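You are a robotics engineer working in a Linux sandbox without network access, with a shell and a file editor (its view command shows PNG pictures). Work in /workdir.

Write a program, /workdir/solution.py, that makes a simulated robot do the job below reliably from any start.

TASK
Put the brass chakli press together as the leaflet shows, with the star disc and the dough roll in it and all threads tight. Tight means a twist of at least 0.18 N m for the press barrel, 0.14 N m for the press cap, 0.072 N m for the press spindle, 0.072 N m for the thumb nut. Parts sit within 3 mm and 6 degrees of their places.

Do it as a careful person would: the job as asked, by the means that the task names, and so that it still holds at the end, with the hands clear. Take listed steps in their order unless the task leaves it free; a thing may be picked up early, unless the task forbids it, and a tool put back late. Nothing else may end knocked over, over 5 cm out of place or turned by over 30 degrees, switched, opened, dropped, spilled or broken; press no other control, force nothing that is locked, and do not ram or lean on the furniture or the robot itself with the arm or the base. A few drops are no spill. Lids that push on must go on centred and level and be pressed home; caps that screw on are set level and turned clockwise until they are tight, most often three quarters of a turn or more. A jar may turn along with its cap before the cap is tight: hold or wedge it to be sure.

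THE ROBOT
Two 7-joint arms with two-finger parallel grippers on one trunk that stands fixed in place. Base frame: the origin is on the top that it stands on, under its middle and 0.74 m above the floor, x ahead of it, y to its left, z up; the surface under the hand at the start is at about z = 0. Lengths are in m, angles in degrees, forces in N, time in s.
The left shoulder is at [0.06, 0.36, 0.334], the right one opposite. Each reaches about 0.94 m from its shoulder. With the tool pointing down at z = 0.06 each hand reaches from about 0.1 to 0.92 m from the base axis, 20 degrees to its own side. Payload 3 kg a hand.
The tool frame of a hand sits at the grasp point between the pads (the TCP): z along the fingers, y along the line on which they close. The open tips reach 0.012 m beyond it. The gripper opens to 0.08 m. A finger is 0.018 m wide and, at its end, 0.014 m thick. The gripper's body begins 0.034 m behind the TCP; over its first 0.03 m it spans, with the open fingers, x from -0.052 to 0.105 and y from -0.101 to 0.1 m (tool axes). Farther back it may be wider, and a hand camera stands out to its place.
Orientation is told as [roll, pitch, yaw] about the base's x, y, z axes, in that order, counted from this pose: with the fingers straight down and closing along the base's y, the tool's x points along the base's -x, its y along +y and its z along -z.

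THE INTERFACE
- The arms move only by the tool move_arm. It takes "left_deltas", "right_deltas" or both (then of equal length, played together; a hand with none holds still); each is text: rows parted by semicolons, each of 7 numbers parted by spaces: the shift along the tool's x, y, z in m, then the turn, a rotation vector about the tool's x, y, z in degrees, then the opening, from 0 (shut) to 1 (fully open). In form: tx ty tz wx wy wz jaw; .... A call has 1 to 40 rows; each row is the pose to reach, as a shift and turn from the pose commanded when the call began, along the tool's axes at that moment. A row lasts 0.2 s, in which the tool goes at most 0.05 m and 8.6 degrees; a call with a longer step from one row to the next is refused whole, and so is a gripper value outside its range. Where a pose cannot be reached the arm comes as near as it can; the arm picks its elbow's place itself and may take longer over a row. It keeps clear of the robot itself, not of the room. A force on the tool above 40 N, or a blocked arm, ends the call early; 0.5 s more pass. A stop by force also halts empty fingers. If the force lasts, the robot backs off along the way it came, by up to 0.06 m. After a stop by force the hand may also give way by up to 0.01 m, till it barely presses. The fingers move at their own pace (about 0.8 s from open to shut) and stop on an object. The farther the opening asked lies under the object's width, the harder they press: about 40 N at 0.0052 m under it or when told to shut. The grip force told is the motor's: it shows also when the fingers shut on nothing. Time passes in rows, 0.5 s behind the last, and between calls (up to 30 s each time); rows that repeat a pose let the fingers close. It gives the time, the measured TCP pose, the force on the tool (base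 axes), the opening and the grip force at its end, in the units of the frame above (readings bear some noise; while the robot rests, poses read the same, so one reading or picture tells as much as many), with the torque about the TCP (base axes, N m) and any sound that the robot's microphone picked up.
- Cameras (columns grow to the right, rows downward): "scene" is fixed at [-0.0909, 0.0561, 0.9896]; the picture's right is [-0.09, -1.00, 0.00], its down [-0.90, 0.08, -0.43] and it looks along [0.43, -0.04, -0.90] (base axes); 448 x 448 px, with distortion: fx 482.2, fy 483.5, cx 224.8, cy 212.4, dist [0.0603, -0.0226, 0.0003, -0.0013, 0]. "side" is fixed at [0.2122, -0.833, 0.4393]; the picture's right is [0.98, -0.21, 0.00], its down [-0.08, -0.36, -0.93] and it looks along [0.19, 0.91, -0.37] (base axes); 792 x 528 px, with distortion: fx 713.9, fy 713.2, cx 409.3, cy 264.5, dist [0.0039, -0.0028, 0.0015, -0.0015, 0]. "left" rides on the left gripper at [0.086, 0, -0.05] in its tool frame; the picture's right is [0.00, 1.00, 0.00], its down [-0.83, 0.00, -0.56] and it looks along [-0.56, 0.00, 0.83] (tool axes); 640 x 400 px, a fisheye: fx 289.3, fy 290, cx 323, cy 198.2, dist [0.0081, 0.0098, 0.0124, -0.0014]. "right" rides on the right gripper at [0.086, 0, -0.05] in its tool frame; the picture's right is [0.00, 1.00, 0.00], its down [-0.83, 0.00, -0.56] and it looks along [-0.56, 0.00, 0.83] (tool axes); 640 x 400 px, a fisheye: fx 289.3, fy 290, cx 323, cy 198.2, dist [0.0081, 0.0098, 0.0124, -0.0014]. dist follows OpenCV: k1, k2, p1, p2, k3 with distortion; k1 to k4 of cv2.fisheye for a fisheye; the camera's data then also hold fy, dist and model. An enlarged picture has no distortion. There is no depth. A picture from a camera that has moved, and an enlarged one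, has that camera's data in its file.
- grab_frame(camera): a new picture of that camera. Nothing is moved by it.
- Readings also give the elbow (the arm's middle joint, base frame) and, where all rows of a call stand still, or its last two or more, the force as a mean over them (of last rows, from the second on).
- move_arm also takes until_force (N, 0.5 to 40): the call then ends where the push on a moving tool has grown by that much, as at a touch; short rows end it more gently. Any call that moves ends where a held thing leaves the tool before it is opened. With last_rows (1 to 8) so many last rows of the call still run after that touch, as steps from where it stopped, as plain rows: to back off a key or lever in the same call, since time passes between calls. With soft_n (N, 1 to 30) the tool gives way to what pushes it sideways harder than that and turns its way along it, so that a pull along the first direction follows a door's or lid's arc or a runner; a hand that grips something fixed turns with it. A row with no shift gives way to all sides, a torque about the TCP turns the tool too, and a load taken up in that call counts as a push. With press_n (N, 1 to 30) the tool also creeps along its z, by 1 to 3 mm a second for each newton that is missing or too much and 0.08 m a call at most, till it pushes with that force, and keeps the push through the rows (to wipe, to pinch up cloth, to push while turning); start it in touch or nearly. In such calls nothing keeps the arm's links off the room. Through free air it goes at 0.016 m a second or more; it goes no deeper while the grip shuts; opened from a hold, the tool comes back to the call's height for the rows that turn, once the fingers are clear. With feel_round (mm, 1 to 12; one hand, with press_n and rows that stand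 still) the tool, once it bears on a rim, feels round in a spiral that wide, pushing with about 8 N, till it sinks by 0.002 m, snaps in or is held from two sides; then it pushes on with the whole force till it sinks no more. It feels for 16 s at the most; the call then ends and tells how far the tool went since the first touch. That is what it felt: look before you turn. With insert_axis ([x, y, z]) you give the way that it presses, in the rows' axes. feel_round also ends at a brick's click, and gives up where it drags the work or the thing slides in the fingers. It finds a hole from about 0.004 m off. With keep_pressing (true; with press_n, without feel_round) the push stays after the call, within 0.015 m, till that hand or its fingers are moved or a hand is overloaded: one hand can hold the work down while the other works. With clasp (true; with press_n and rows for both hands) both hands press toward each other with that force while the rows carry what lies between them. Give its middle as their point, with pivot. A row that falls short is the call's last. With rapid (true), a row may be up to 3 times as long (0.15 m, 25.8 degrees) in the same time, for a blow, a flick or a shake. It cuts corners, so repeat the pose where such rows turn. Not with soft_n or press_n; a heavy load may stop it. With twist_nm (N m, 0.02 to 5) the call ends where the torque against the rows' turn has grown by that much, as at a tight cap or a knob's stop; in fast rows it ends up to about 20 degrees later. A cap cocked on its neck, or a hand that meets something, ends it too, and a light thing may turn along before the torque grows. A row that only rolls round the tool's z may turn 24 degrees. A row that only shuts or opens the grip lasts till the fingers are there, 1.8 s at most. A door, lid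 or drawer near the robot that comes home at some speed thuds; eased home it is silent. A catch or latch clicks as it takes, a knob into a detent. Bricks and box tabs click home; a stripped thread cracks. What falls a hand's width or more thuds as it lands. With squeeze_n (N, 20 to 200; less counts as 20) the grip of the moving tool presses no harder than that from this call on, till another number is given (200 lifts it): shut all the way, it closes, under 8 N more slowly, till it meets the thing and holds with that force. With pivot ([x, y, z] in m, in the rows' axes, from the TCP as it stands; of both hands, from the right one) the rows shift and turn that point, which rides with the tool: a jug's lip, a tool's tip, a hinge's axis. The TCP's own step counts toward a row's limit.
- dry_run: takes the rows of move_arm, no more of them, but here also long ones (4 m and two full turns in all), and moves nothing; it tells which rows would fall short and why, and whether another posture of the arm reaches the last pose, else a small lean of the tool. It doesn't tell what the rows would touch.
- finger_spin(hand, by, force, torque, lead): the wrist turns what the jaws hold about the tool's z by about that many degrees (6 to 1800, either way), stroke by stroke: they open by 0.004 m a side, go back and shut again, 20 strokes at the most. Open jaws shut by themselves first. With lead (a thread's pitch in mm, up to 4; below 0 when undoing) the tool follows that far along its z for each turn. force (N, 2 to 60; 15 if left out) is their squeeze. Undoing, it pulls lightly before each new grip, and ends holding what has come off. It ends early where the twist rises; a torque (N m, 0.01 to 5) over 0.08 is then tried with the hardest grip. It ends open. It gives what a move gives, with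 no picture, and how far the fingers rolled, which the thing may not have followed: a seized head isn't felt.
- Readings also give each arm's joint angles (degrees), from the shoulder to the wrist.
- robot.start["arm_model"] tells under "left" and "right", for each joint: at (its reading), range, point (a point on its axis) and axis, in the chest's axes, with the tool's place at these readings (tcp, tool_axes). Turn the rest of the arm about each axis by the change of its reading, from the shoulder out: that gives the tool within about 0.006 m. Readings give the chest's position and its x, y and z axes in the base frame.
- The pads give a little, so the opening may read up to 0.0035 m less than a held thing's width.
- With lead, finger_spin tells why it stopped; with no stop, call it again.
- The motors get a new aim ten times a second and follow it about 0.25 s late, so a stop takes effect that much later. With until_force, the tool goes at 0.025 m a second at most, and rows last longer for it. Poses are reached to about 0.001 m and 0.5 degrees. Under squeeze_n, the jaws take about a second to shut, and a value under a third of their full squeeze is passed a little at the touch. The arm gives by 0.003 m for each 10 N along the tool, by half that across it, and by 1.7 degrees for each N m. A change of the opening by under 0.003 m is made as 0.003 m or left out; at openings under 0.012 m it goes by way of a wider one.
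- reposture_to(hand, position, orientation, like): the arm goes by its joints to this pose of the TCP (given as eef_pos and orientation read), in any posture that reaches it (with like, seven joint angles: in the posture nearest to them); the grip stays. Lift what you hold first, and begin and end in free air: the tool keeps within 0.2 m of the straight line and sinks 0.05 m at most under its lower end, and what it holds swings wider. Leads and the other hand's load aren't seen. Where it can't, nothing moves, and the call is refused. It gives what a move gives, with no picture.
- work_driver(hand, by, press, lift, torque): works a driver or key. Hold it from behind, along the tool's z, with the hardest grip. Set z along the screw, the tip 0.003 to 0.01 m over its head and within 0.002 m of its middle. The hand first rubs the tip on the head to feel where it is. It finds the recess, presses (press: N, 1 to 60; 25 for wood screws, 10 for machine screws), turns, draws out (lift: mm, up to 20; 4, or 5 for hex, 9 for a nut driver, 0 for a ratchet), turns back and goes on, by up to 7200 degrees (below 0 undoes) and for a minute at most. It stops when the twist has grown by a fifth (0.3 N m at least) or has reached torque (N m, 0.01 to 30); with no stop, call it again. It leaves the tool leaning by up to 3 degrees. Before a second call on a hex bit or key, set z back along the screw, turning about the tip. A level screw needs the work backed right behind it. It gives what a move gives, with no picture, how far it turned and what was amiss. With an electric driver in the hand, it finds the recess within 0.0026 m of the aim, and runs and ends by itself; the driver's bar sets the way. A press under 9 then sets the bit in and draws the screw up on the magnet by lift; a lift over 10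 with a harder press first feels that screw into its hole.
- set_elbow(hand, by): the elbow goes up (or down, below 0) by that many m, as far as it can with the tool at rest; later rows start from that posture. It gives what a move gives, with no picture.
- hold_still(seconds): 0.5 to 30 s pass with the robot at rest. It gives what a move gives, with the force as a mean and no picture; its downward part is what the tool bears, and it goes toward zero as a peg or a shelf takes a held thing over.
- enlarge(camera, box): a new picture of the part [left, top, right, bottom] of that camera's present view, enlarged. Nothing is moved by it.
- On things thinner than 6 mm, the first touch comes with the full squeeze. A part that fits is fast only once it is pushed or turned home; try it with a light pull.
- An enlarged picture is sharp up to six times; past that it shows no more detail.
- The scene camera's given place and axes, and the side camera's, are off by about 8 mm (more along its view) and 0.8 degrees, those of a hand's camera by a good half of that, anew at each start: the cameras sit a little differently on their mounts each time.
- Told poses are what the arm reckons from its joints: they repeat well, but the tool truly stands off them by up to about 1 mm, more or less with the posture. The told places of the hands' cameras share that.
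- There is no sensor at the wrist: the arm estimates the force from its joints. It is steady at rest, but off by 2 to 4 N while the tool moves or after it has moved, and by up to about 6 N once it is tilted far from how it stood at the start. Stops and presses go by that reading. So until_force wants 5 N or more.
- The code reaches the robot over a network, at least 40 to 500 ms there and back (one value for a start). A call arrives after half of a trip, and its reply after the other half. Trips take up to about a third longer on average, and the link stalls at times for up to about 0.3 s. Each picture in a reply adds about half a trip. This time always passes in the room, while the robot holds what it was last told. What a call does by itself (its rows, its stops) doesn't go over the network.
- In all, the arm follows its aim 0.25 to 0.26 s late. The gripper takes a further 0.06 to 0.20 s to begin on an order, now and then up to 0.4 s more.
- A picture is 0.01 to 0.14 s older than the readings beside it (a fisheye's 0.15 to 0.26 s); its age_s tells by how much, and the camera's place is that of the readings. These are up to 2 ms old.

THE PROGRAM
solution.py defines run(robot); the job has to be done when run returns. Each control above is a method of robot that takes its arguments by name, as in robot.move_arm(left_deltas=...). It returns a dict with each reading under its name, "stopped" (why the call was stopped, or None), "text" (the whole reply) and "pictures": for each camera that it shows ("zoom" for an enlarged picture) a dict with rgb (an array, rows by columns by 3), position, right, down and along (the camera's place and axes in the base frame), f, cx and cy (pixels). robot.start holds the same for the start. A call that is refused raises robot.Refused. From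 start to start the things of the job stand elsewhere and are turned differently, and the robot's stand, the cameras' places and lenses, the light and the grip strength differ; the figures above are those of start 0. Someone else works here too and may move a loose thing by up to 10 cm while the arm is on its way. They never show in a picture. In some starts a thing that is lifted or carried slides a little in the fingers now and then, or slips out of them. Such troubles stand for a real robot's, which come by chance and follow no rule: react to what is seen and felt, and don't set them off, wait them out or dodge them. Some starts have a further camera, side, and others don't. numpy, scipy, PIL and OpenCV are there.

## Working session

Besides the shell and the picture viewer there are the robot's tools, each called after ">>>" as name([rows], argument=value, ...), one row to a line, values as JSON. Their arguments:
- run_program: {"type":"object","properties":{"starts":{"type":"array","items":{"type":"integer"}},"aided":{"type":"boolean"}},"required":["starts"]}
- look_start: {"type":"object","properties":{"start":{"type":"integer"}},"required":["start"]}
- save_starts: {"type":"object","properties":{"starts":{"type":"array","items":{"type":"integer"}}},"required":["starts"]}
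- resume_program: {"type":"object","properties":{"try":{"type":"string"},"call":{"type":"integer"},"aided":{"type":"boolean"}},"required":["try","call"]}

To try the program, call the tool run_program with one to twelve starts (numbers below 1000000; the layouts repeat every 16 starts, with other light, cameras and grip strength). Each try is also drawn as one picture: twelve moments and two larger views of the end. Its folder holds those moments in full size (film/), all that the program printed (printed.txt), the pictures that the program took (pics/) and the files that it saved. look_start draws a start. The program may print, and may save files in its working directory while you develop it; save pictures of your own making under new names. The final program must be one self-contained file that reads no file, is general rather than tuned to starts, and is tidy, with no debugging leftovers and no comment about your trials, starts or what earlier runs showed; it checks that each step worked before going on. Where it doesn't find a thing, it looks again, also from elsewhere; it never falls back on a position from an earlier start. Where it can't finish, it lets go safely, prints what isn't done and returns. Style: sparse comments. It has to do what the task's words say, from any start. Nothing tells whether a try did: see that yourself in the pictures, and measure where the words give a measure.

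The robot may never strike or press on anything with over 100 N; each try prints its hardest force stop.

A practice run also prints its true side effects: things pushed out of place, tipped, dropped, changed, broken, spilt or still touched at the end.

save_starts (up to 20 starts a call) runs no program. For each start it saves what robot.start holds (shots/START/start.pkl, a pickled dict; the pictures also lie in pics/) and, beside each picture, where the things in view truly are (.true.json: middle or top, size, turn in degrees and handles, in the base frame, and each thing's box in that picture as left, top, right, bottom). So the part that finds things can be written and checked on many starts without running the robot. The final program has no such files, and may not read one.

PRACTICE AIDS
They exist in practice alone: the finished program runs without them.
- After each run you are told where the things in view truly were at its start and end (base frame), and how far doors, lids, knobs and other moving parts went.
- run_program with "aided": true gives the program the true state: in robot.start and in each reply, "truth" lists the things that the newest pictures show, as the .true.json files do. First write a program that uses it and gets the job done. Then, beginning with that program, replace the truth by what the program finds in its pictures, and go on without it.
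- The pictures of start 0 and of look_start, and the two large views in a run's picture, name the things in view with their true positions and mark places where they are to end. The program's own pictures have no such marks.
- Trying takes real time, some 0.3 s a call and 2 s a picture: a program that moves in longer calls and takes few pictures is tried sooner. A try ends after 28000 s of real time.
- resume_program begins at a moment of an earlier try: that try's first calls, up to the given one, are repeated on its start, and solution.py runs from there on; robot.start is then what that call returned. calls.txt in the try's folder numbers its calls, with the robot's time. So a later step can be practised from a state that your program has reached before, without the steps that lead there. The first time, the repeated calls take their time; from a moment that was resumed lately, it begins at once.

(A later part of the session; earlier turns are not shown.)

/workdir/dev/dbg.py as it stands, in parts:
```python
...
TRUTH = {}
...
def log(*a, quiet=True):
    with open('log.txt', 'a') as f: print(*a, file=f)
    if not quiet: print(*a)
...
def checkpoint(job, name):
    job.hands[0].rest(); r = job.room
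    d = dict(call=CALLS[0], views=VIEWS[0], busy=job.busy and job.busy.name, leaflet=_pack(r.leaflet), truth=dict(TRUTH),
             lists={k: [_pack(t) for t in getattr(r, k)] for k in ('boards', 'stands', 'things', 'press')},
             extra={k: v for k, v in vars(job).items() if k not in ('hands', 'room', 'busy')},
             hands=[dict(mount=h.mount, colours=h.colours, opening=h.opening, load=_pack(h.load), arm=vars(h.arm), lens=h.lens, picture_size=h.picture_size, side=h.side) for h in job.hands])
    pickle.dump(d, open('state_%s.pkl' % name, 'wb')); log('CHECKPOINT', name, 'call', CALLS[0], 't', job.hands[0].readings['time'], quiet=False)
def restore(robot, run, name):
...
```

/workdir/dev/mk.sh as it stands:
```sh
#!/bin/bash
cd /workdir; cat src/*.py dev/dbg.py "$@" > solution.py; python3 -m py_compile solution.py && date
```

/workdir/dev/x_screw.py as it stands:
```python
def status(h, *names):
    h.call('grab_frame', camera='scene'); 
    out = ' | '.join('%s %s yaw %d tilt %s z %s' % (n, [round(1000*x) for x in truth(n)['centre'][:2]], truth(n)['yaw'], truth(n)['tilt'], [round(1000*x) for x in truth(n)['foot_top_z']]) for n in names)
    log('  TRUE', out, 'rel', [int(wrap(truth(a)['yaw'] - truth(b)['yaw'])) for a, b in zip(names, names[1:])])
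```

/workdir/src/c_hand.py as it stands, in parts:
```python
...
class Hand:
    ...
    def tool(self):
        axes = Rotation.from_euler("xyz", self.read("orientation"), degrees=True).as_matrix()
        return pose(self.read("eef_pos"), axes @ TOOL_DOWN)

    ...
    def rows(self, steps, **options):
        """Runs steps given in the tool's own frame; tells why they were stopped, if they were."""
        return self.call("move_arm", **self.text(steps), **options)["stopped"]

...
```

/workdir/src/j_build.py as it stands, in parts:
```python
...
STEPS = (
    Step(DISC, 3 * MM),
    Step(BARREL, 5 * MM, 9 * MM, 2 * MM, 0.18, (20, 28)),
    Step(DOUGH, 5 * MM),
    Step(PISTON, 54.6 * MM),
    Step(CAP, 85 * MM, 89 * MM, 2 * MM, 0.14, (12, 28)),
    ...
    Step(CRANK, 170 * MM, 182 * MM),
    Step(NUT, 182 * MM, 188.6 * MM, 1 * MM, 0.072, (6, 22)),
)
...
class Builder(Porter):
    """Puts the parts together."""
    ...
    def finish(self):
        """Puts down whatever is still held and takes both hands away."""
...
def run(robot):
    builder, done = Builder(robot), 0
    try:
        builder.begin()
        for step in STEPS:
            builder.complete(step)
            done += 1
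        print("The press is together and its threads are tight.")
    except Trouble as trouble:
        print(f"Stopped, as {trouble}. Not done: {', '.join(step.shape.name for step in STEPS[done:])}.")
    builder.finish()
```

View /workdir/runs/027_start12/film.png

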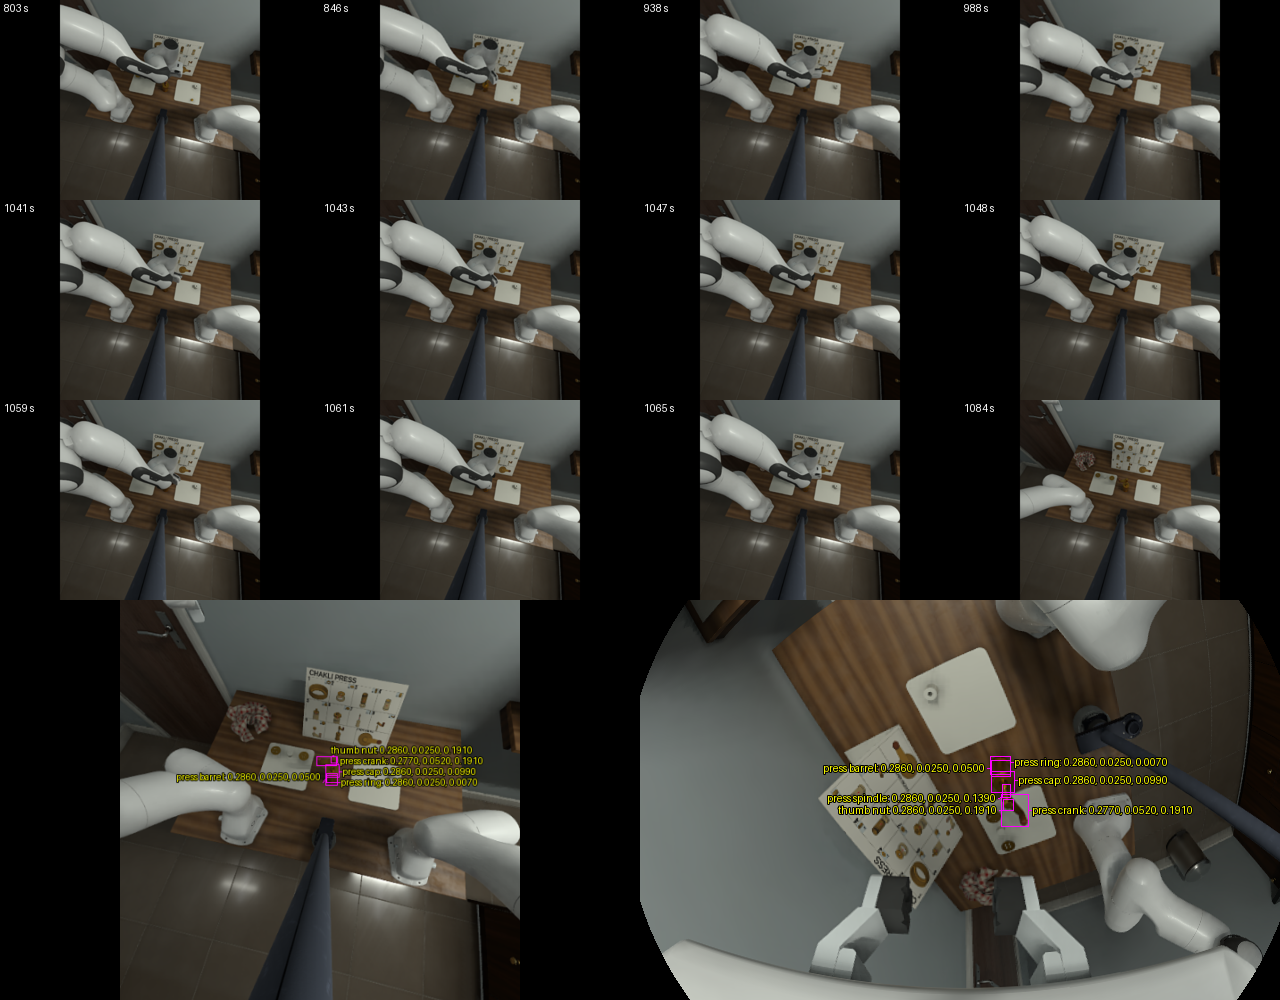

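```bash
cd /workdir && sed -i 's/Step(NUT, 182 \* MM/Step(NUT, 182.6 * MM/' src/j_build.py && cat > dev/full.py <<'E'
def truths():
    out = []
    for n, t in TRUTH.items():
        if 'board' in n or 'leaflet' in n: continue
        out.append('%s %s t%s z%s' % (n.replace('press ', ''), [round(1000*x) for x in t['centre'][:2]], t['tilt'], [round(1000*x) for x in t['foot_top_z']]))
    return ' | '.join(out)
_complete, _begin, _recover = Builder.complete, Builder.begin, Builder.recover
def complete(self, step):
    _complete(self, step); checkpoint(self, step.shape.name.split()[0]); log('TRUTH', truths())
def begin(self):
    _begin(self); checkpoint(self, 'known'); log('TRUTH', truths())
def recover(self, step):
    log('TRUTH', truths()); return _recover(self, step)
Builder.complete, Builder.begin, Builder.recover = complete, begin, recover
def resume(robot, run, name):
    builder = restore(robot, run, name)
    try:
        for step in STEPS[len(builder.room.press) - 1:]: builder.complete(step)
        print('The press is together')
    except Trouble as trouble: print('Stopped', trouble)
    builder.finish()
E
sed -i "s/'t', job.hands\[0\].readings\['time'\], quiet=False)/'t', job.hands[0].readings['time'])/" dev/dbg.py && dev/mk.sh dev/full.py
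cat > dev/sum.sh <<'E'
#!/bin/bash
# sum.sh RUN... : one screen per run
for r in "$@"; do echo "== $r"; grep -h "TROUBLE\|CHECKPOINT\|<< examine\|STOP.*force on the tool.*above\|sound" /workdir/runs/$r/log.txt | sed 's/axis \[[^]]*\]//; s/  */ /g' | awk '/TROUBLE/{k=$0; sub(/^<< [a-z_]* /,"",k); if(k==last) next; last=k} !/TROUBLE/{last=""} {print}' | cut -c1-150; done
E
chmod +x dev/sum.sh
```

```text
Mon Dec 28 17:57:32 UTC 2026
```

>>> run_program(starts=[0,1,2,3], aided=true)

```text
start 0: the program crashed; ended at 102 s after 66 calls; force stops 0; side effects: none; picture: runs/028_start0/film.png
truly, at the start (base frame, m): press ring middle [0.235, 0.03, 0.007], turned -90.0 degrees; star disc middle [0.315, 0.245, 0.023], turned -90.0 degrees; dough roll middle [0.247, 0.306, 0.033], turned 145.0 degrees; press piston middle [0.161, 0.252, 0.025], turned -11.0 degrees; press crank middle [0.167, -0.167, 0.03], turned -45.0 degrees; press barrel middle [0.331, -0.097, 0.033], turned -56.0 degrees; press cap middle [0.335, -0.295, 0.019], turned -16.0 degrees; press spindle middle [0.286, -0.245, 0.059], turned 74.0 degrees; thumb nut middle [0.269, -0.284, 0.017], turned 121.0 degrees; chakli press leaflet middle [0.521, 0.031, 0.133], turned -89.0 degrees; sieve disc middle [0.315, 0.175, 0.023], turned -90.0 degrees; ribbon disc middle [0.315, 0.315, 0.023], turned -90.0 degrees; white crank board middle [0.251, -0.168, 0.022], turned -106.0 degrees; white disc board middle [0.255, 0.245, 0.011], turned -90.0 degrees
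truly, at the end (base frame, m): press ring middle [0.235, 0.03, 0.007], turned -90.0 degrees; star disc middle [0.315, 0.245, 0.023], turned -90.0 degrees; dough roll middle [0.247, 0.306, 0.033], turned 145.0 degrees; press piston middle [0.161, 0.252, 0.025], turned -11.0 degrees; press crank middle [0.167, -0.167, 0.03], turned -45.0 degrees; press barrel middle [0.331, -0.097, 0.033], turned -56.0 degrees; press cap middle [0.335, -0.295, 0.019], turned -16.0 degrees; press spindle middle [0.286, -0.245, 0.059], turned 74.0 degrees; thumb nut middle [0.269, -0.284, 0.017], turned 121.0 degrees; sieve disc middle [0.315, 0.175, 0.023], turned -90.0 degrees; white crank board middle [0.251, -0.168, 0.022], turned -106.0 degrees; white disc board middle [0.255, 0.245, 0.011], turned -90.0 degrees; chakli press leaflet middle [0.521, 0.031, 0.133], turned -89.0 degrees; ribbon disc middle [0.315, 0.315, 0.023], turned -90.0 degrees
Traceback (most recent call last):
  File "solution.py", line 1923, in run
    builder.begin()
    ~~~~~~~~~~~~~^^
  File "solution.py", line 2039, in begin
    _begin(self); checkpoint(self, 'known'); log('TRUTH', truths())
                                                          ~~~~~~^^
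  File "solution.py", line 2033, in truths
    out.append('%s %s t%s z%s' % (n.replace('press ', ''), [round(1000*x) for x in t['centre'][:2]], t['tilt'], [round(1000*x) for x in t['foot_top_z']]))
                                                                                                     ~^^^^^^^^
KeyError: 'tilt'

start 1: the program crashed; ended at 146 s after 108 calls; force stops 0; side effects: none; picture: runs/028_start1/film.png
truly, at the start (base frame, m): press ring middle [0.285, 0.13, 0.007], turned -90.0 degrees; star disc middle [0.365, 0.345, 0.023], turned -90.0 degrees; dough roll middle [0.249, 0.357, 0.033], turned -167.0 degrees; press piston middle [0.29, 0.432, 0.025], turned 76.0 degrees; press crank middle [0.227, -0.101, 0.03], turned 18.0 degrees; press barrel middle [0.338, -0.219, 0.03], turned -123.0 degrees; press cap middle [0.238, 0.006, 0.022], turned -133.0 degrees; press spindle middle [0.36, -0.15, 0.059], turned 90.0 degrees; thumb nut middle [0.282, -0.212, 0.009], turned 71.0 degrees; chakli press leaflet middle [0.552, 0.065, 0.133], turned -88.0 degrees; sieve disc middle [0.365, 0.275, 0.023], turned -90.0 degrees; ribbon disc middle [0.365, 0.415, 0.023], turned -90.0 degrees; white crank board middle [0.305, -0.085, 0.022], turned -90.0 degrees; white disc board middle [0.305, 0.345, 0.011], turned -90.0 degrees; checked cloth middle [0.521, 0.595, 0.018], its own corners [[0.556, 0.496, 0.001], [0.459, 0.538, 0.001], [0.415, 0.545, 0.002], [0.58, 0.735, 0.004]], 29% lying open
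truly, at the end (base frame, m): press ring middle [0.285, 0.13, 0.007], turned -90.0 degrees; star disc middle [0.285, 0.13, 0.004], turned 143.0 degrees; dough roll middle [0.249, 0.357, 0.033], turned -167.0 degrees; press piston middle [0.29, 0.432, 0.025], turned 76.0 degrees; press crank middle [0.227, -0.101, 0.03], turned 18.0 degrees; press barrel middle [0.338, -0.219, 0.03], turned -123.0 degrees; press cap middle [0.238, 0.006, 0.022], turned -133.0 degrees; press spindle middle [0.36, -0.15, 0.059], turned 90.0 degrees; thumb nut middle [0.282, -0.212, 0.009], turned 71.0 degrees; sieve disc middle [0.365, 0.275, 0.023], turned -90.0 degrees; white disc board middle [0.305, 0.345, 0.011], turned -90.0 degrees; white crank board middle [0.305, -0.085, 0.022], turned -90.0 degrees; chakli press leaflet middle [0.552, 0.065, 0.133], turned -88.0 degrees; ribbon disc middle [0.365, 0.415, 0.023], turned -90.0 degrees
Traceback (most recent call last):
  File "solution.py", line 1925, in run
    builder.complete(step)
    ~~~~~~~~~~~~~~~~^^^^^^
  File "solution.py", line 2037, in complete
    _complete(self, step); checkpoint(self, step.shape.name.split()[0]); log('TRUTH', truths())
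                                                                                      ~~~~~~^^
  File "solution.py", line 2033, in truths
    out.append('%s %s t%s z%s' % (n.replace('press ', ''), [round(1000*x) for x in t['centre'][:2]], t['tilt'], [round(1000*x) for x in t['foot_top_z']]))
                                                                                                     ~^^^^^^^^
KeyError: 'tilt'

start 2: the program crashed; ended at 101 s after 66 calls; force stops 0; side effects: none; picture: runs/028_start2/film.png
truly, at the start (base frame, m): press ring middle [0.285, 0.03, 0.007], turned -90.0 degrees; star disc middle [0.366, 0.252, 0.023], turned -90.0 degrees; dough roll middle [0.301, 0.283, 0.033], turned -23.0 degrees; press piston middle [0.305, 0.367, 0.025], turned -179.0 degrees; press crank middle [0.176, -0.249, 0.026], turned -56.0 degrees; press barrel middle [0.45, -0.104, 0.025], turned 1.0 degrees; press cap middle [0.276, -0.076, 0.022], turned 167.0 degrees; press spindle middle [0.36, -0.25, 0.059], turned 90.0 degrees; thumb nut middle [0.403, -0.23, 0.017], turned 77.0 degrees; chakli press leaflet middle [0.574, -0.004, 0.133], turned -90.0 degrees; white crank board middle [0.305, -0.185, 0.022], turned -90.0 degrees; sieve disc middle [0.365, 0.182, 0.023], turned -90.0 degrees; ribbon disc middle [0.366, 0.322, 0.023], turned -90.0 degrees; white disc board middle [0.306, 0.253, 0.011], turned -90.0 degrees
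truly, at the end (base frame, m): press ring middle [0.285, 0.03, 0.007], turned -90.0 degrees; star disc middle [0.366, 0.252, 0.023], turned -90.0 degrees; dough roll middle [0.301, 0.283, 0.033], turned -23.0 degrees; press piston middle [0.305, 0.367, 0.025], turned -179.0 degrees; press crank middle [0.176, -0.249, 0.026], turned -56.0 degrees; press barrel middle [0.45, -0.104, 0.025], turned 1.0 degrees; press cap middle [0.276, -0.076, 0.022], turned 167.0 degrees; press spindle middle [0.36, -0.25, 0.059], turned 90.0 degrees; thumb nut middle [0.403, -0.23, 0.017], turned 77.0 degrees; sieve disc middle [0.365, 0.182, 0.023], turned -90.0 degrees; white crank board middle [0.305, -0.185, 0.022], turned -90.0 degrees; white disc board middle [0.306, 0.253, 0.011], turned -90.0 degrees; chakli press leaflet middle [0.574, -0.004, 0.133], turned -90.0 degrees; ribbon disc middle [0.366, 0.322, 0.023], turned -90.0 degrees
Traceback (most recent call last):
  File "solution.py", line 1923, in run
    builder.begin()
    ~~~~~~~~~~~~~^^
  File "solution.py", line 2039, in begin
    _begin(self); checkpoint(self, 'known'); log('TRUTH', truths())
                                                          ~~~~~~^^
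  File "solution.py", line 2033, in truths
    out.append('%s %s t%s z%s' % (n.replace('press ', ''), [round(1000*x) for x in t['centre'][:2]], t['tilt'], [round(1000*x) for x in t['foot_top_z']]))
                                                                                                     ~^^^^^^^^
KeyError: 'tilt'

start 3: the program crashed; ended at 96 s after 66 calls; force stops 0; side effects: none; picture: runs/028_start3/film.png
truly, at the start (base frame, m): press ring middle [0.285, 0.03, 0.007], turned -90.0 degrees; star disc middle [0.365, 0.254, 0.023], turned -90.0 degrees; dough roll middle [0.232, 0.316, 0.033], turned -101.0 degrees; press piston middle [0.304, 0.284, 0.025], turned -5.0 degrees; press crank middle [0.252, -0.252, 0.03], turned -11.0 degrees; press barrel middle [0.353, -0.091, 0.033], turned 124.0 degrees; press cap middle [0.211, -0.161, 0.022], turned 145.0 degrees; press spindle middle [0.366, -0.251, 0.059], turned 87.0 degrees; thumb nut middle [0.241, -0.314, 0.011], turned -4.0 degrees; chakli press leaflet middle [0.563, 0.098, 0.133], turned -95.0 degrees; sieve disc middle [0.365, 0.184, 0.023], turned -90.0 degrees; white disc board middle [0.305, 0.254, 0.011], turned -90.0 degrees; ribbon disc middle [0.366, 0.324, 0.023], turned -90.0 degrees; white crank board middle [0.315, -0.183, 0.022], turned -93.0 degrees
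truly, at the end (base frame, m): press ring middle [0.285, 0.03, 0.007], turned -90.0 degrees; star disc middle [0.365, 0.254, 0.023], turned -90.0 degrees; dough roll middle [0.232, 0.316, 0.033], turned -101.0 degrees; press piston middle [0.304, 0.284, 0.025], turned -5.0 degrees; press crank middle [0.252, -0.252, 0.03], turned -11.0 degrees; press barrel middle [0.353, -0.091, 0.033], turned 124.0 degrees; press cap middle [0.211, -0.161, 0.022], turned 145.0 degrees; press spindle middle [0.366, -0.251, 0.059], turned 87.0 degrees; thumb nut middle [0.241, -0.314, 0.011], turned -4.0 degrees; sieve disc middle [0.365, 0.184, 0.023], turned -90.0 degrees; white crank board middle [0.315, -0.183, 0.022], turned -93.0 degrees; white disc board middle [0.305, 0.254, 0.011], turned -90.0 degrees; chakli press leaflet middle [0.563, 0.098, 0.133], turned -95.0 degrees; ribbon disc middle [0.366, 0.324, 0.023], turned -90.0 degrees
Traceback (most recent call last):
  File "solution.py", line 1923, in run
    builder.begin()
    ~~~~~~~~~~~~~^^
  File "solution.py", line 2039, in begin
    _begin(self); checkpoint(self, 'known'); log('TRUTH', truths())
                                                          ~~~~~~^^
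  File "solution.py", line 2033, in truths
    out.append('%s %s t%s z%s' % (n.replace('press ', ''), [round(1000*x) for x in t['centre'][:2]], t['tilt'], [round(1000*x) for x in t['foot_top_z']]))
                                                                                                     ~^^^^^^^^
KeyError: 'tilt'
```

```bash
cd /workdir && sed -i "s/if 'board' in n or 'leaflet' in n: continue/if 'board' in n or 'leaflet' in n or 'tilt' not in t: continue/" dev/full.py && dev/mk.sh dev/full.py && dev/sum.sh 028_start1
```

```text
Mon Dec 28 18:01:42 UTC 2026
== 028_start1
CHECKPOINT known call 66 t 91.5
<< examine 0.6s star disc foot [285.3 130.6 2.5] lean 0.0 head 0.0 q 0.00
CHECKPOINT star call 108 t 146.1
```

>>> run_program(starts=[0,1], aided=true)

```text
start 0: the program ran to its end; ended at 982 s after 546 calls; force stops 0; side effects: none; picture: runs/029_start0/film.png
truly, at the start (base frame, m): press ring middle [0.235, 0.03, 0.007], turned -90.0 degrees; star disc middle [0.315, 0.245, 0.023], turned -90.0 degrees; dough roll middle [0.247, 0.306, 0.033], turned 145.0 degrees; press piston middle [0.161, 0.252, 0.025], turned -11.0 degrees; press crank middle [0.167, -0.167, 0.03], turned -45.0 degrees; press barrel middle [0.331, -0.097, 0.033], turned -56.0 degrees; press cap middle [0.335, -0.295, 0.019], turned -16.0 degrees; press spindle middle [0.286, -0.245, 0.059], turned 74.0 degrees; thumb nut middle [0.269, -0.284, 0.017], turned 121.0 degrees; chakli press leaflet middle [0.521, 0.031, 0.133], turned -89.0 degrees; sieve disc middle [0.315, 0.175, 0.023], turned -90.0 degrees; ribbon disc middle [0.315, 0.315, 0.023], turned -90.0 degrees; white crank board middle [0.251, -0.168, 0.022], turned -106.0 degrees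; white disc board middle [0.255, 0.245, 0.011], turned -90.0 degrees
truly, at the end (base frame, m): press ring middle [0.286, 0.055, 0.007], turned -69.0 degrees; star disc middle [0.286, 0.056, 0.004], turned 175.0 degrees; dough roll middle [0.288, 0.054, 0.03], turned -19.0 degrees; press piston middle [0.161, 0.252, 0.025], turned -11.0 degrees; press crank middle [0.167, -0.167, 0.03], turned -45.0 degrees; press barrel middle [0.286, 0.055, 0.05], turned 142.0 degrees; press cap middle [0.335, -0.295, 0.019], turned -16.0 degrees; press spindle middle [0.286, -0.245, 0.059], turned 74.0 degrees; thumb nut middle [0.269, -0.284, 0.017], turned 121.0 degrees
Setback: the barrel is not in its place.
Setback: reposture_to was refused: it found no way there; nothing moved.
Setback: reposture_to was refused: it found no way there; nothing moved.
Setback: reposture_to was refused: it found no way there; nothing moved.
Setback: reposture_to was refused: it found no way there; nothing moved.
Setback: reposture_to was refused: it found no way there; nothing moved.
Setback: reposture_to was refused: it found no way there; nothing moved.
Setback: reposture_to was refused: it found no way there; nothing moved.
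Setback: reposture_to was refused: it found no way there; nothing moved.
Stopped, as the piston could not be fitted. Not done: piston, cap, spindle, crank, thumb nut.

start 1: the program ran to its end; ended at 785 s after 452 calls; force stops 0; side effects: none; picture: runs/029_start1/film.png
truly, at the start (base frame, m): press ring middle [0.285, 0.13, 0.007], turned -90.0 degrees; star disc middle [0.365, 0.345, 0.023], turned -90.0 degrees; dough roll middle [0.249, 0.357, 0.033], turned -167.0 degrees; press piston middle [0.29, 0.432, 0.025], turned 76.0 degrees; press crank middle [0.227, -0.101, 0.03], turned 18.0 degrees; press barrel middle [0.338, -0.219, 0.03], turned -123.0 degrees; press cap middle [0.238, 0.006, 0.022], turned -133.0 degrees; press spindle middle [0.36, -0.15, 0.059], turned 90.0 degrees; thumb nut middle [0.282, -0.212, 0.009], turned 71.0 degrees; chakli press leaflet middle [0.552, 0.065, 0.133], turned -88.0 degrees; sieve disc middle [0.365, 0.275, 0.023], turned -90.0 degrees; ribbon disc middle [0.365, 0.415, 0.023], turned -90.0 degrees; white crank board middle [0.305, -0.085, 0.022], turned -90.0 degrees; white disc board middle [0.305, 0.345, 0.011], turned -90.0 degrees; checked cloth middle [0.521, 0.595, 0.018], its own corners [[0.556, 0.496, 0.001], [0.459, 0.538, 0.001], [0.415, 0.545, 0.002], [0.58, 0.735, 0.004]], 29% lying open
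truly, at the end (base frame, m): press ring middle [0.288, 0.131, 0.007], turned 69.0 degrees; star disc middle [0.287, 0.13, 0.004], turned -51.0 degrees; dough roll middle [0.287, 0.129, 0.03], turned 65.0 degrees; press piston middle [0.29, 0.432, 0.025], turned 76.0 degrees; press crank middle [0.227, -0.101, 0.03], turned 18.0 degrees; press barrel middle [0.288, 0.131, 0.05], turned -125.0 degrees; press cap middle [0.238, 0.006, 0.022], turned -133.0 degrees; press spindle middle [0.36, -0.15, 0.059], turned 90.0 degrees; thumb nut middle [0.282, -0.212, 0.009], turned 71.0 degrees
Setback: the piston cannot be taken where it lies.
Setback: the piston cannot be taken where it lies.
Setback: the piston cannot be taken where it lies.
Setback: the piston cannot be taken where it lies.
Setback: the piston cannot be taken where it lies.
Setback: the piston cannot be taken where it lies.
Setback: the piston cannot be taken where it lies.
Setback: the piston cannot be taken where it lies.
Stopped, as the piston could not be fitted. Not done: piston, cap, spindle, crank, thumb nut.
```

```bash
cd /workdir && dev/sum.sh 029_start0 029_start1 | uniq | head -50; echo; sed -n '/CHECKPOINT star/,/CHECKPOINT barrel/p' runs/029_start0/log.txt | sed "s/{'head pan, tilt': [^]]*\]}\?//; s/move_arm //; s/gap.*q\[/q[/" | sed -n '/>> come_down/,$p' | grep "press_n\|<<\|TRUTH\|STOP" | cut -c1-190 | head -60
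```

```text
== 029_start0
CHECKPOINT known call 66 t 101.3
<< examine 0.6s star disc foot [235.9 30. 3. ] lean 0.0 head 0.0 q 0.00
CHECKPOINT star call 108 t 161.8
<< examine 0.3s 
<< examine 0.2s 
<< examine 0.3s barrel foot [286.9 56.4 5. ] lean 0.0 head 0.2 q 0.80
<< examine 0.3s barrel foot [286.6 54.7 5. ] lean 0.0 head 0.3 q 0.78
CHECKPOINT barrel call 264 t 456.8
<< examine 0.2s dough roll foot [286.6 54.7 3.5] lean 0.0 head 0.0 q 0.00
CHECKPOINT dough call 309 t 528.5
<< pick_up TROUBLE reposture_to was refused: it found no way there; nothing moved
<< complete TROUBLE the piston could not be fitted
== 029_start1
CHECKPOINT known call 66 t 91.2
<< examine 0.7s star disc foot [285.6 129.6 2.5] lean 0.0 head 0.0 q 0.00
CHECKPOINT star call 108 t 145.8
<< examine 0.2s barrel foot [288. 130.5 4.8] lean 0.0 head 0.6 q 0.87
CHECKPOINT barrel call 207 t 315.9
<< examine 0.2s dough roll foot [288.2 130.6 2.5] lean 0.0 head 0.0 q 0.00
CHECKPOINT dough call 253 t 378.8
<< plan_pick TROUBLE the piston cannot be taken where it lies
<< complete TROUBLE the piston could not be fitted

<< wind_for 0.0s 
<< measure_load 0.0s barrel     foot [ 2.8 -0.1 77.9] lean 178.6 axis [-0.024  0.005 -1.   ] head 60.1 q 0.51
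<< come_down 0.1s 
   #167 3 rows to -0.0002 0.0002 0.006 -0.06 0.2 0 0 {'until_force': 6.0} -> l t262.3 p[0.2361, 0.0295, 0.0917] o[0.2, -1.6, 8.6] F[1.0, -0.8, -1.4] Tz-0.18 q[56, 3, 5, 161, -7, 16, 76] STOP
<< measure_load 0.0s barrel     foot [ 2.2 -0.  78.1] lean 178.2 axis [-0.032  0.001 -0.999] head 60.2 q 0.51
   #170 3 rows to 0 0 0 0 0 0 0 {'press_n': 8, 'feel_round': 3} -> l t281.0 p[0.2373, 0.0278, 0.0878] o[0.6, 0.2, 8.2] F[-0.4, 2.3, 5.3] Tz-0.34 q[54, 4, 7, 160, -2, 16, 71]  {'the left tool
<< set_on 0.1s 
   #171 32 rows to 0.0008 0.0057 0.0001 0.42 1.26 -119.99 0 {'press_n': 20, 'soft_n': 2} -> l t288.2 p[0.2368, 0.0284, 0.0863] o[-0.1, 0.2, 128.6] F[-3.4, 2.2, 16.9] Tz-0.22 q[17, 6, 41, 160
<< start_thread 0.0s barrel     foot [238.5  26.5   8.2] lean 2.0 axis [-0.024  0.026  0.999] head -111.6 q 0.51
   #177 14 rows to 0 0 0 -0 -0 -120 0 {'press_n': 20, 'soft_n': 2} -> l t300.2 p[0.2359, 0.0286, 0.0851] o[-0.2, -0.2, 123.4] F[-1.5, -4.7, 14.1] Tz-0.24 q[-4, 11, 59, 158, -33, 18, -151]  
   #183 14 rows to 0 0 0 -0 -0 -120 0 {'press_n': 20, 'soft_n': 2} -> l t312.5 p[0.2341, 0.03, 0.0831] o[0.2, 0.1, 112.8] F[3.1, -1.0, 16.0] Tz-0.23 q[-17, 20, 68, 157, -51, 23, -149]  
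   #189 4 rows to 0 0 0 0 0 30 0 {'press_n': 28, 'soft_n': 2} -> l t322.9 p[0.235, 0.0293, 0.083] o[0.0, -0.3, -51.1] F[-0.2, 2.2, 31.6] Tz-0.44 q[18, 7, 40, 160, -18, 15, 24]  
   #190 4 rows to 0 0 0 0 0 30 0 {'press_n': 28, 'soft_n': 2} -> l t324.4 p[0.2351, 0.0293, 0.0827] o[-0.1, 0.1, -81.0] F[-0.1, 0.3, 28.7] Tz-0.42 q[11, 8, 46, 160, -21, 16, -4]  
   #191 4 rows to 0 0 0 0 0 30 0 {'press_n': 28, 'soft_n': 2} -> l t326.0 p[0.2345, 0.0295, 0.0825] o[-0.3, 0.1, -111.1] F[2.4, -2.5, 20.6] Tz-0.21 q[5, 9, 51, 159, -26, 17, -30]  
   #192 4 rows to 0 0 0 0 0 30 0 {'press_n': 28, 'soft_n': 2} -> l t327.5 p[0.2348, 0.0299, 0.082] o[-0.2, -0.2, -141.2] F[2.5, -3.0, 15.2] Tz-0.36 q[-2, 11, 56, 159, -32, 18, -56]  
   #193 4 rows to 0 0 0 0 0 30 0 {'press_n': 28, 'soft_n': 2} -> l t329.0 p[0.2342, 0.031, 0.0813] o[-0.1, -0.4, -171.1] F[-0.6, 1.3, 20.9] Tz-0.16 q[-8, 14, 61, 158, -39, 19, -81]  
   #194 4 rows to 0 0 0 0 0 30 0 {'press_n': 28, 'soft_n': 2} -> l t330.6 p[0.2331, 0.0319, 0.081] o[0.1, -0.6, 158.9] F[-0.2, -0.1, 21.4] Tz-0.47 q[-14, 18, 65, 158, -47, 22, -106]  
<< tighten 0.0s 
<< screw 0.1s 
<< put_on 3.6s 
<< back_off 0.0s 
<< examine 0.3s 
<< at_home 0.0s 
TRUTH ring [287, 57] t0 z[0, 14] | star disc [286, 56] t0 z[3, 5] | dough roll [247, 306] t0 z[8, 58] | piston [161, 252] t0 z[8, 41] | crank [167, -167] t0 z[8, 51] | barrel [287, 57] t0 z[
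<< back_off 0.0s 
<< examine 0.2s 
<< at_home 0.0s 
<< go_on_with 0.2s 
<< survey 0.2s 
<< survey 0.2s 
<< locate_press 0.3s ring       foot [286.1  56.6  -0. ] lean 0.0 axis [ 0. -0.  1.] head 0.0 q 0.47
<< search_press 0.5s 
<< take_stock 12.3s dough roll foot [246.6 306.3   7.8] lean 0.1 axis [0.001 0.001 1.   ] head -0.0 q 0.99
<< examine 0.3s barrel     foot [286.9  56.4   5. ] lean 0.0 axis [ 0. -0.  1.] head 0.2 q 0.80
<< wind_for 0.0s 
   #248 4 rows to 0 0 0 0 0 30 0 {'press_n': 28, 'soft_n': 2} -> l t433.7 p[0.2875, 0.0542, 0.0827] o[-0.1, -0.6, -10.7] F[-1.2, -0.1, 27.3] Tz-0.58 q[36, 6, 16, 159, -8, 14, 49]  
   #249 4 rows to 0 0 0 0 0 30 0 {'press_n': 28, 'soft_n': 2} -> l t435.2 p[0.2882, 0.0548, 0.0819] o[0.0, -0.7, -40.3] F[0.6, 0.2, 30.7] Tz-0.60 q[30, 7, 21, 159, -10, 14, 20]  
   #250 4 rows to 0 0 0 0 0 30 0 {'press_n': 28, 'soft_n': 2} -> l t436.8 p[0.2877, 0.0545, 0.0815] o[0.0, -0.5, -70.3] F[-0.6, 1.5, 29.5] Tz-0.43 q[24, 7, 27, 159, -12, 14, -8]  
   #251 4 rows to 0 0 0 0 0 30 0 {'press_n': 28, 'soft_n': 2} -> l t438.4 p[0.2873, 0.0544, 0.081] o[0.3, -0.4, -100.2] F[-0.8, -2.8, 24.0] Tz-0.49 q[18, 8, 32, 159, -16, 14, -36]  
   #252 4 rows to 0 0 0 0 0 30 0 {'press_n': 28, 'soft_n': 2} -> l t439.9 p[0.2871, 0.0547, 0.0797] o[0.2, -0.3, -129.7] F[0.1, -1.3, 28.2] Tz-0.45 q[11, 9, 37, 159, -20, 15, -62]  
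   #253 4 rows to 0 0 0 0 0 30 0 {'press_n': 28, 'soft_n': 2} -> l t441.6 p[0.2869, 0.0552, 0.078] o[0.1, 0.2, -159.8] F[0.4, 1.0, 27.0] Tz-0.48 q[6, 10, 41, 158, -26, 16, -88]  
<< tighten 0.0s 
<< screw 0.0s 
<< go_on_with 0.3s 
<< recover 13.8s 
<< back_off 0.0s 
<< examine 0.3s barrel     foot [286.6  54.7   5. ] lean 0.0 axis [ 0. -0.  1.] head 0.3 q 0.78
<< at_home 0.0s 
<< complete 17.9s 
```

```bash
cd /workdir && ls && wc -l src/*.py dev/*.py
```

```text
__pycache__
dev
pics
runs
shots
solution.py
src
start0
    94 src/a_geom.py
   107 src/b_arm.py
   193 src/c_hand.py
   136 src/d_shapes.py
   273 src/e_vision.py
   169 src/f_find.py
   178 src/g_motion.py
   175 src/h_grips.py
   290 src/i_job.py
   315 src/j_build.py
    77 dev/base0.py
    98 dev/dbg.py
    60 dev/dims.py
    36 dev/dims2.py
    21 dev/e1.py
    16 dev/e10.py
    13 dev/e11.py
    15 dev/e12.py
    14 dev/e13.py
    17 dev/e14.py
    22 dev/e15.py
    10 dev/e16.py
    28 dev/e2.py
    22 dev/e3.py
    33 dev/e4.py
    10 dev/e5.py
     6 dev/e6.py
    14 dev/e7.py
    12 dev/e8.py
    15 dev/e9.py
     4 dev/ed.py
    21 dev/full.py
    15 dev/mont.py
     9 dev/montage.py
    36 dev/off.py
    12 dev/offjob.py
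     9 dev/sv.py
    22 dev/t1.py
    23 dev/t10.py
     9 dev/t11.py
    19 dev/t12.py
     7 dev/t13.py
     8 dev/t14.py
    17 dev/t15.py
    10 dev/t16.py
    17 dev/t17.py
    16 dev/t2.py
    10 dev/t3.py
    15 dev/t4.py
    27 dev/t5.py
    12 dev/t6.py
    21 dev/t7.py
    10 dev/t8.py
    19 dev/t9.py
     4 dev/x_screw.py
  2841 total
```

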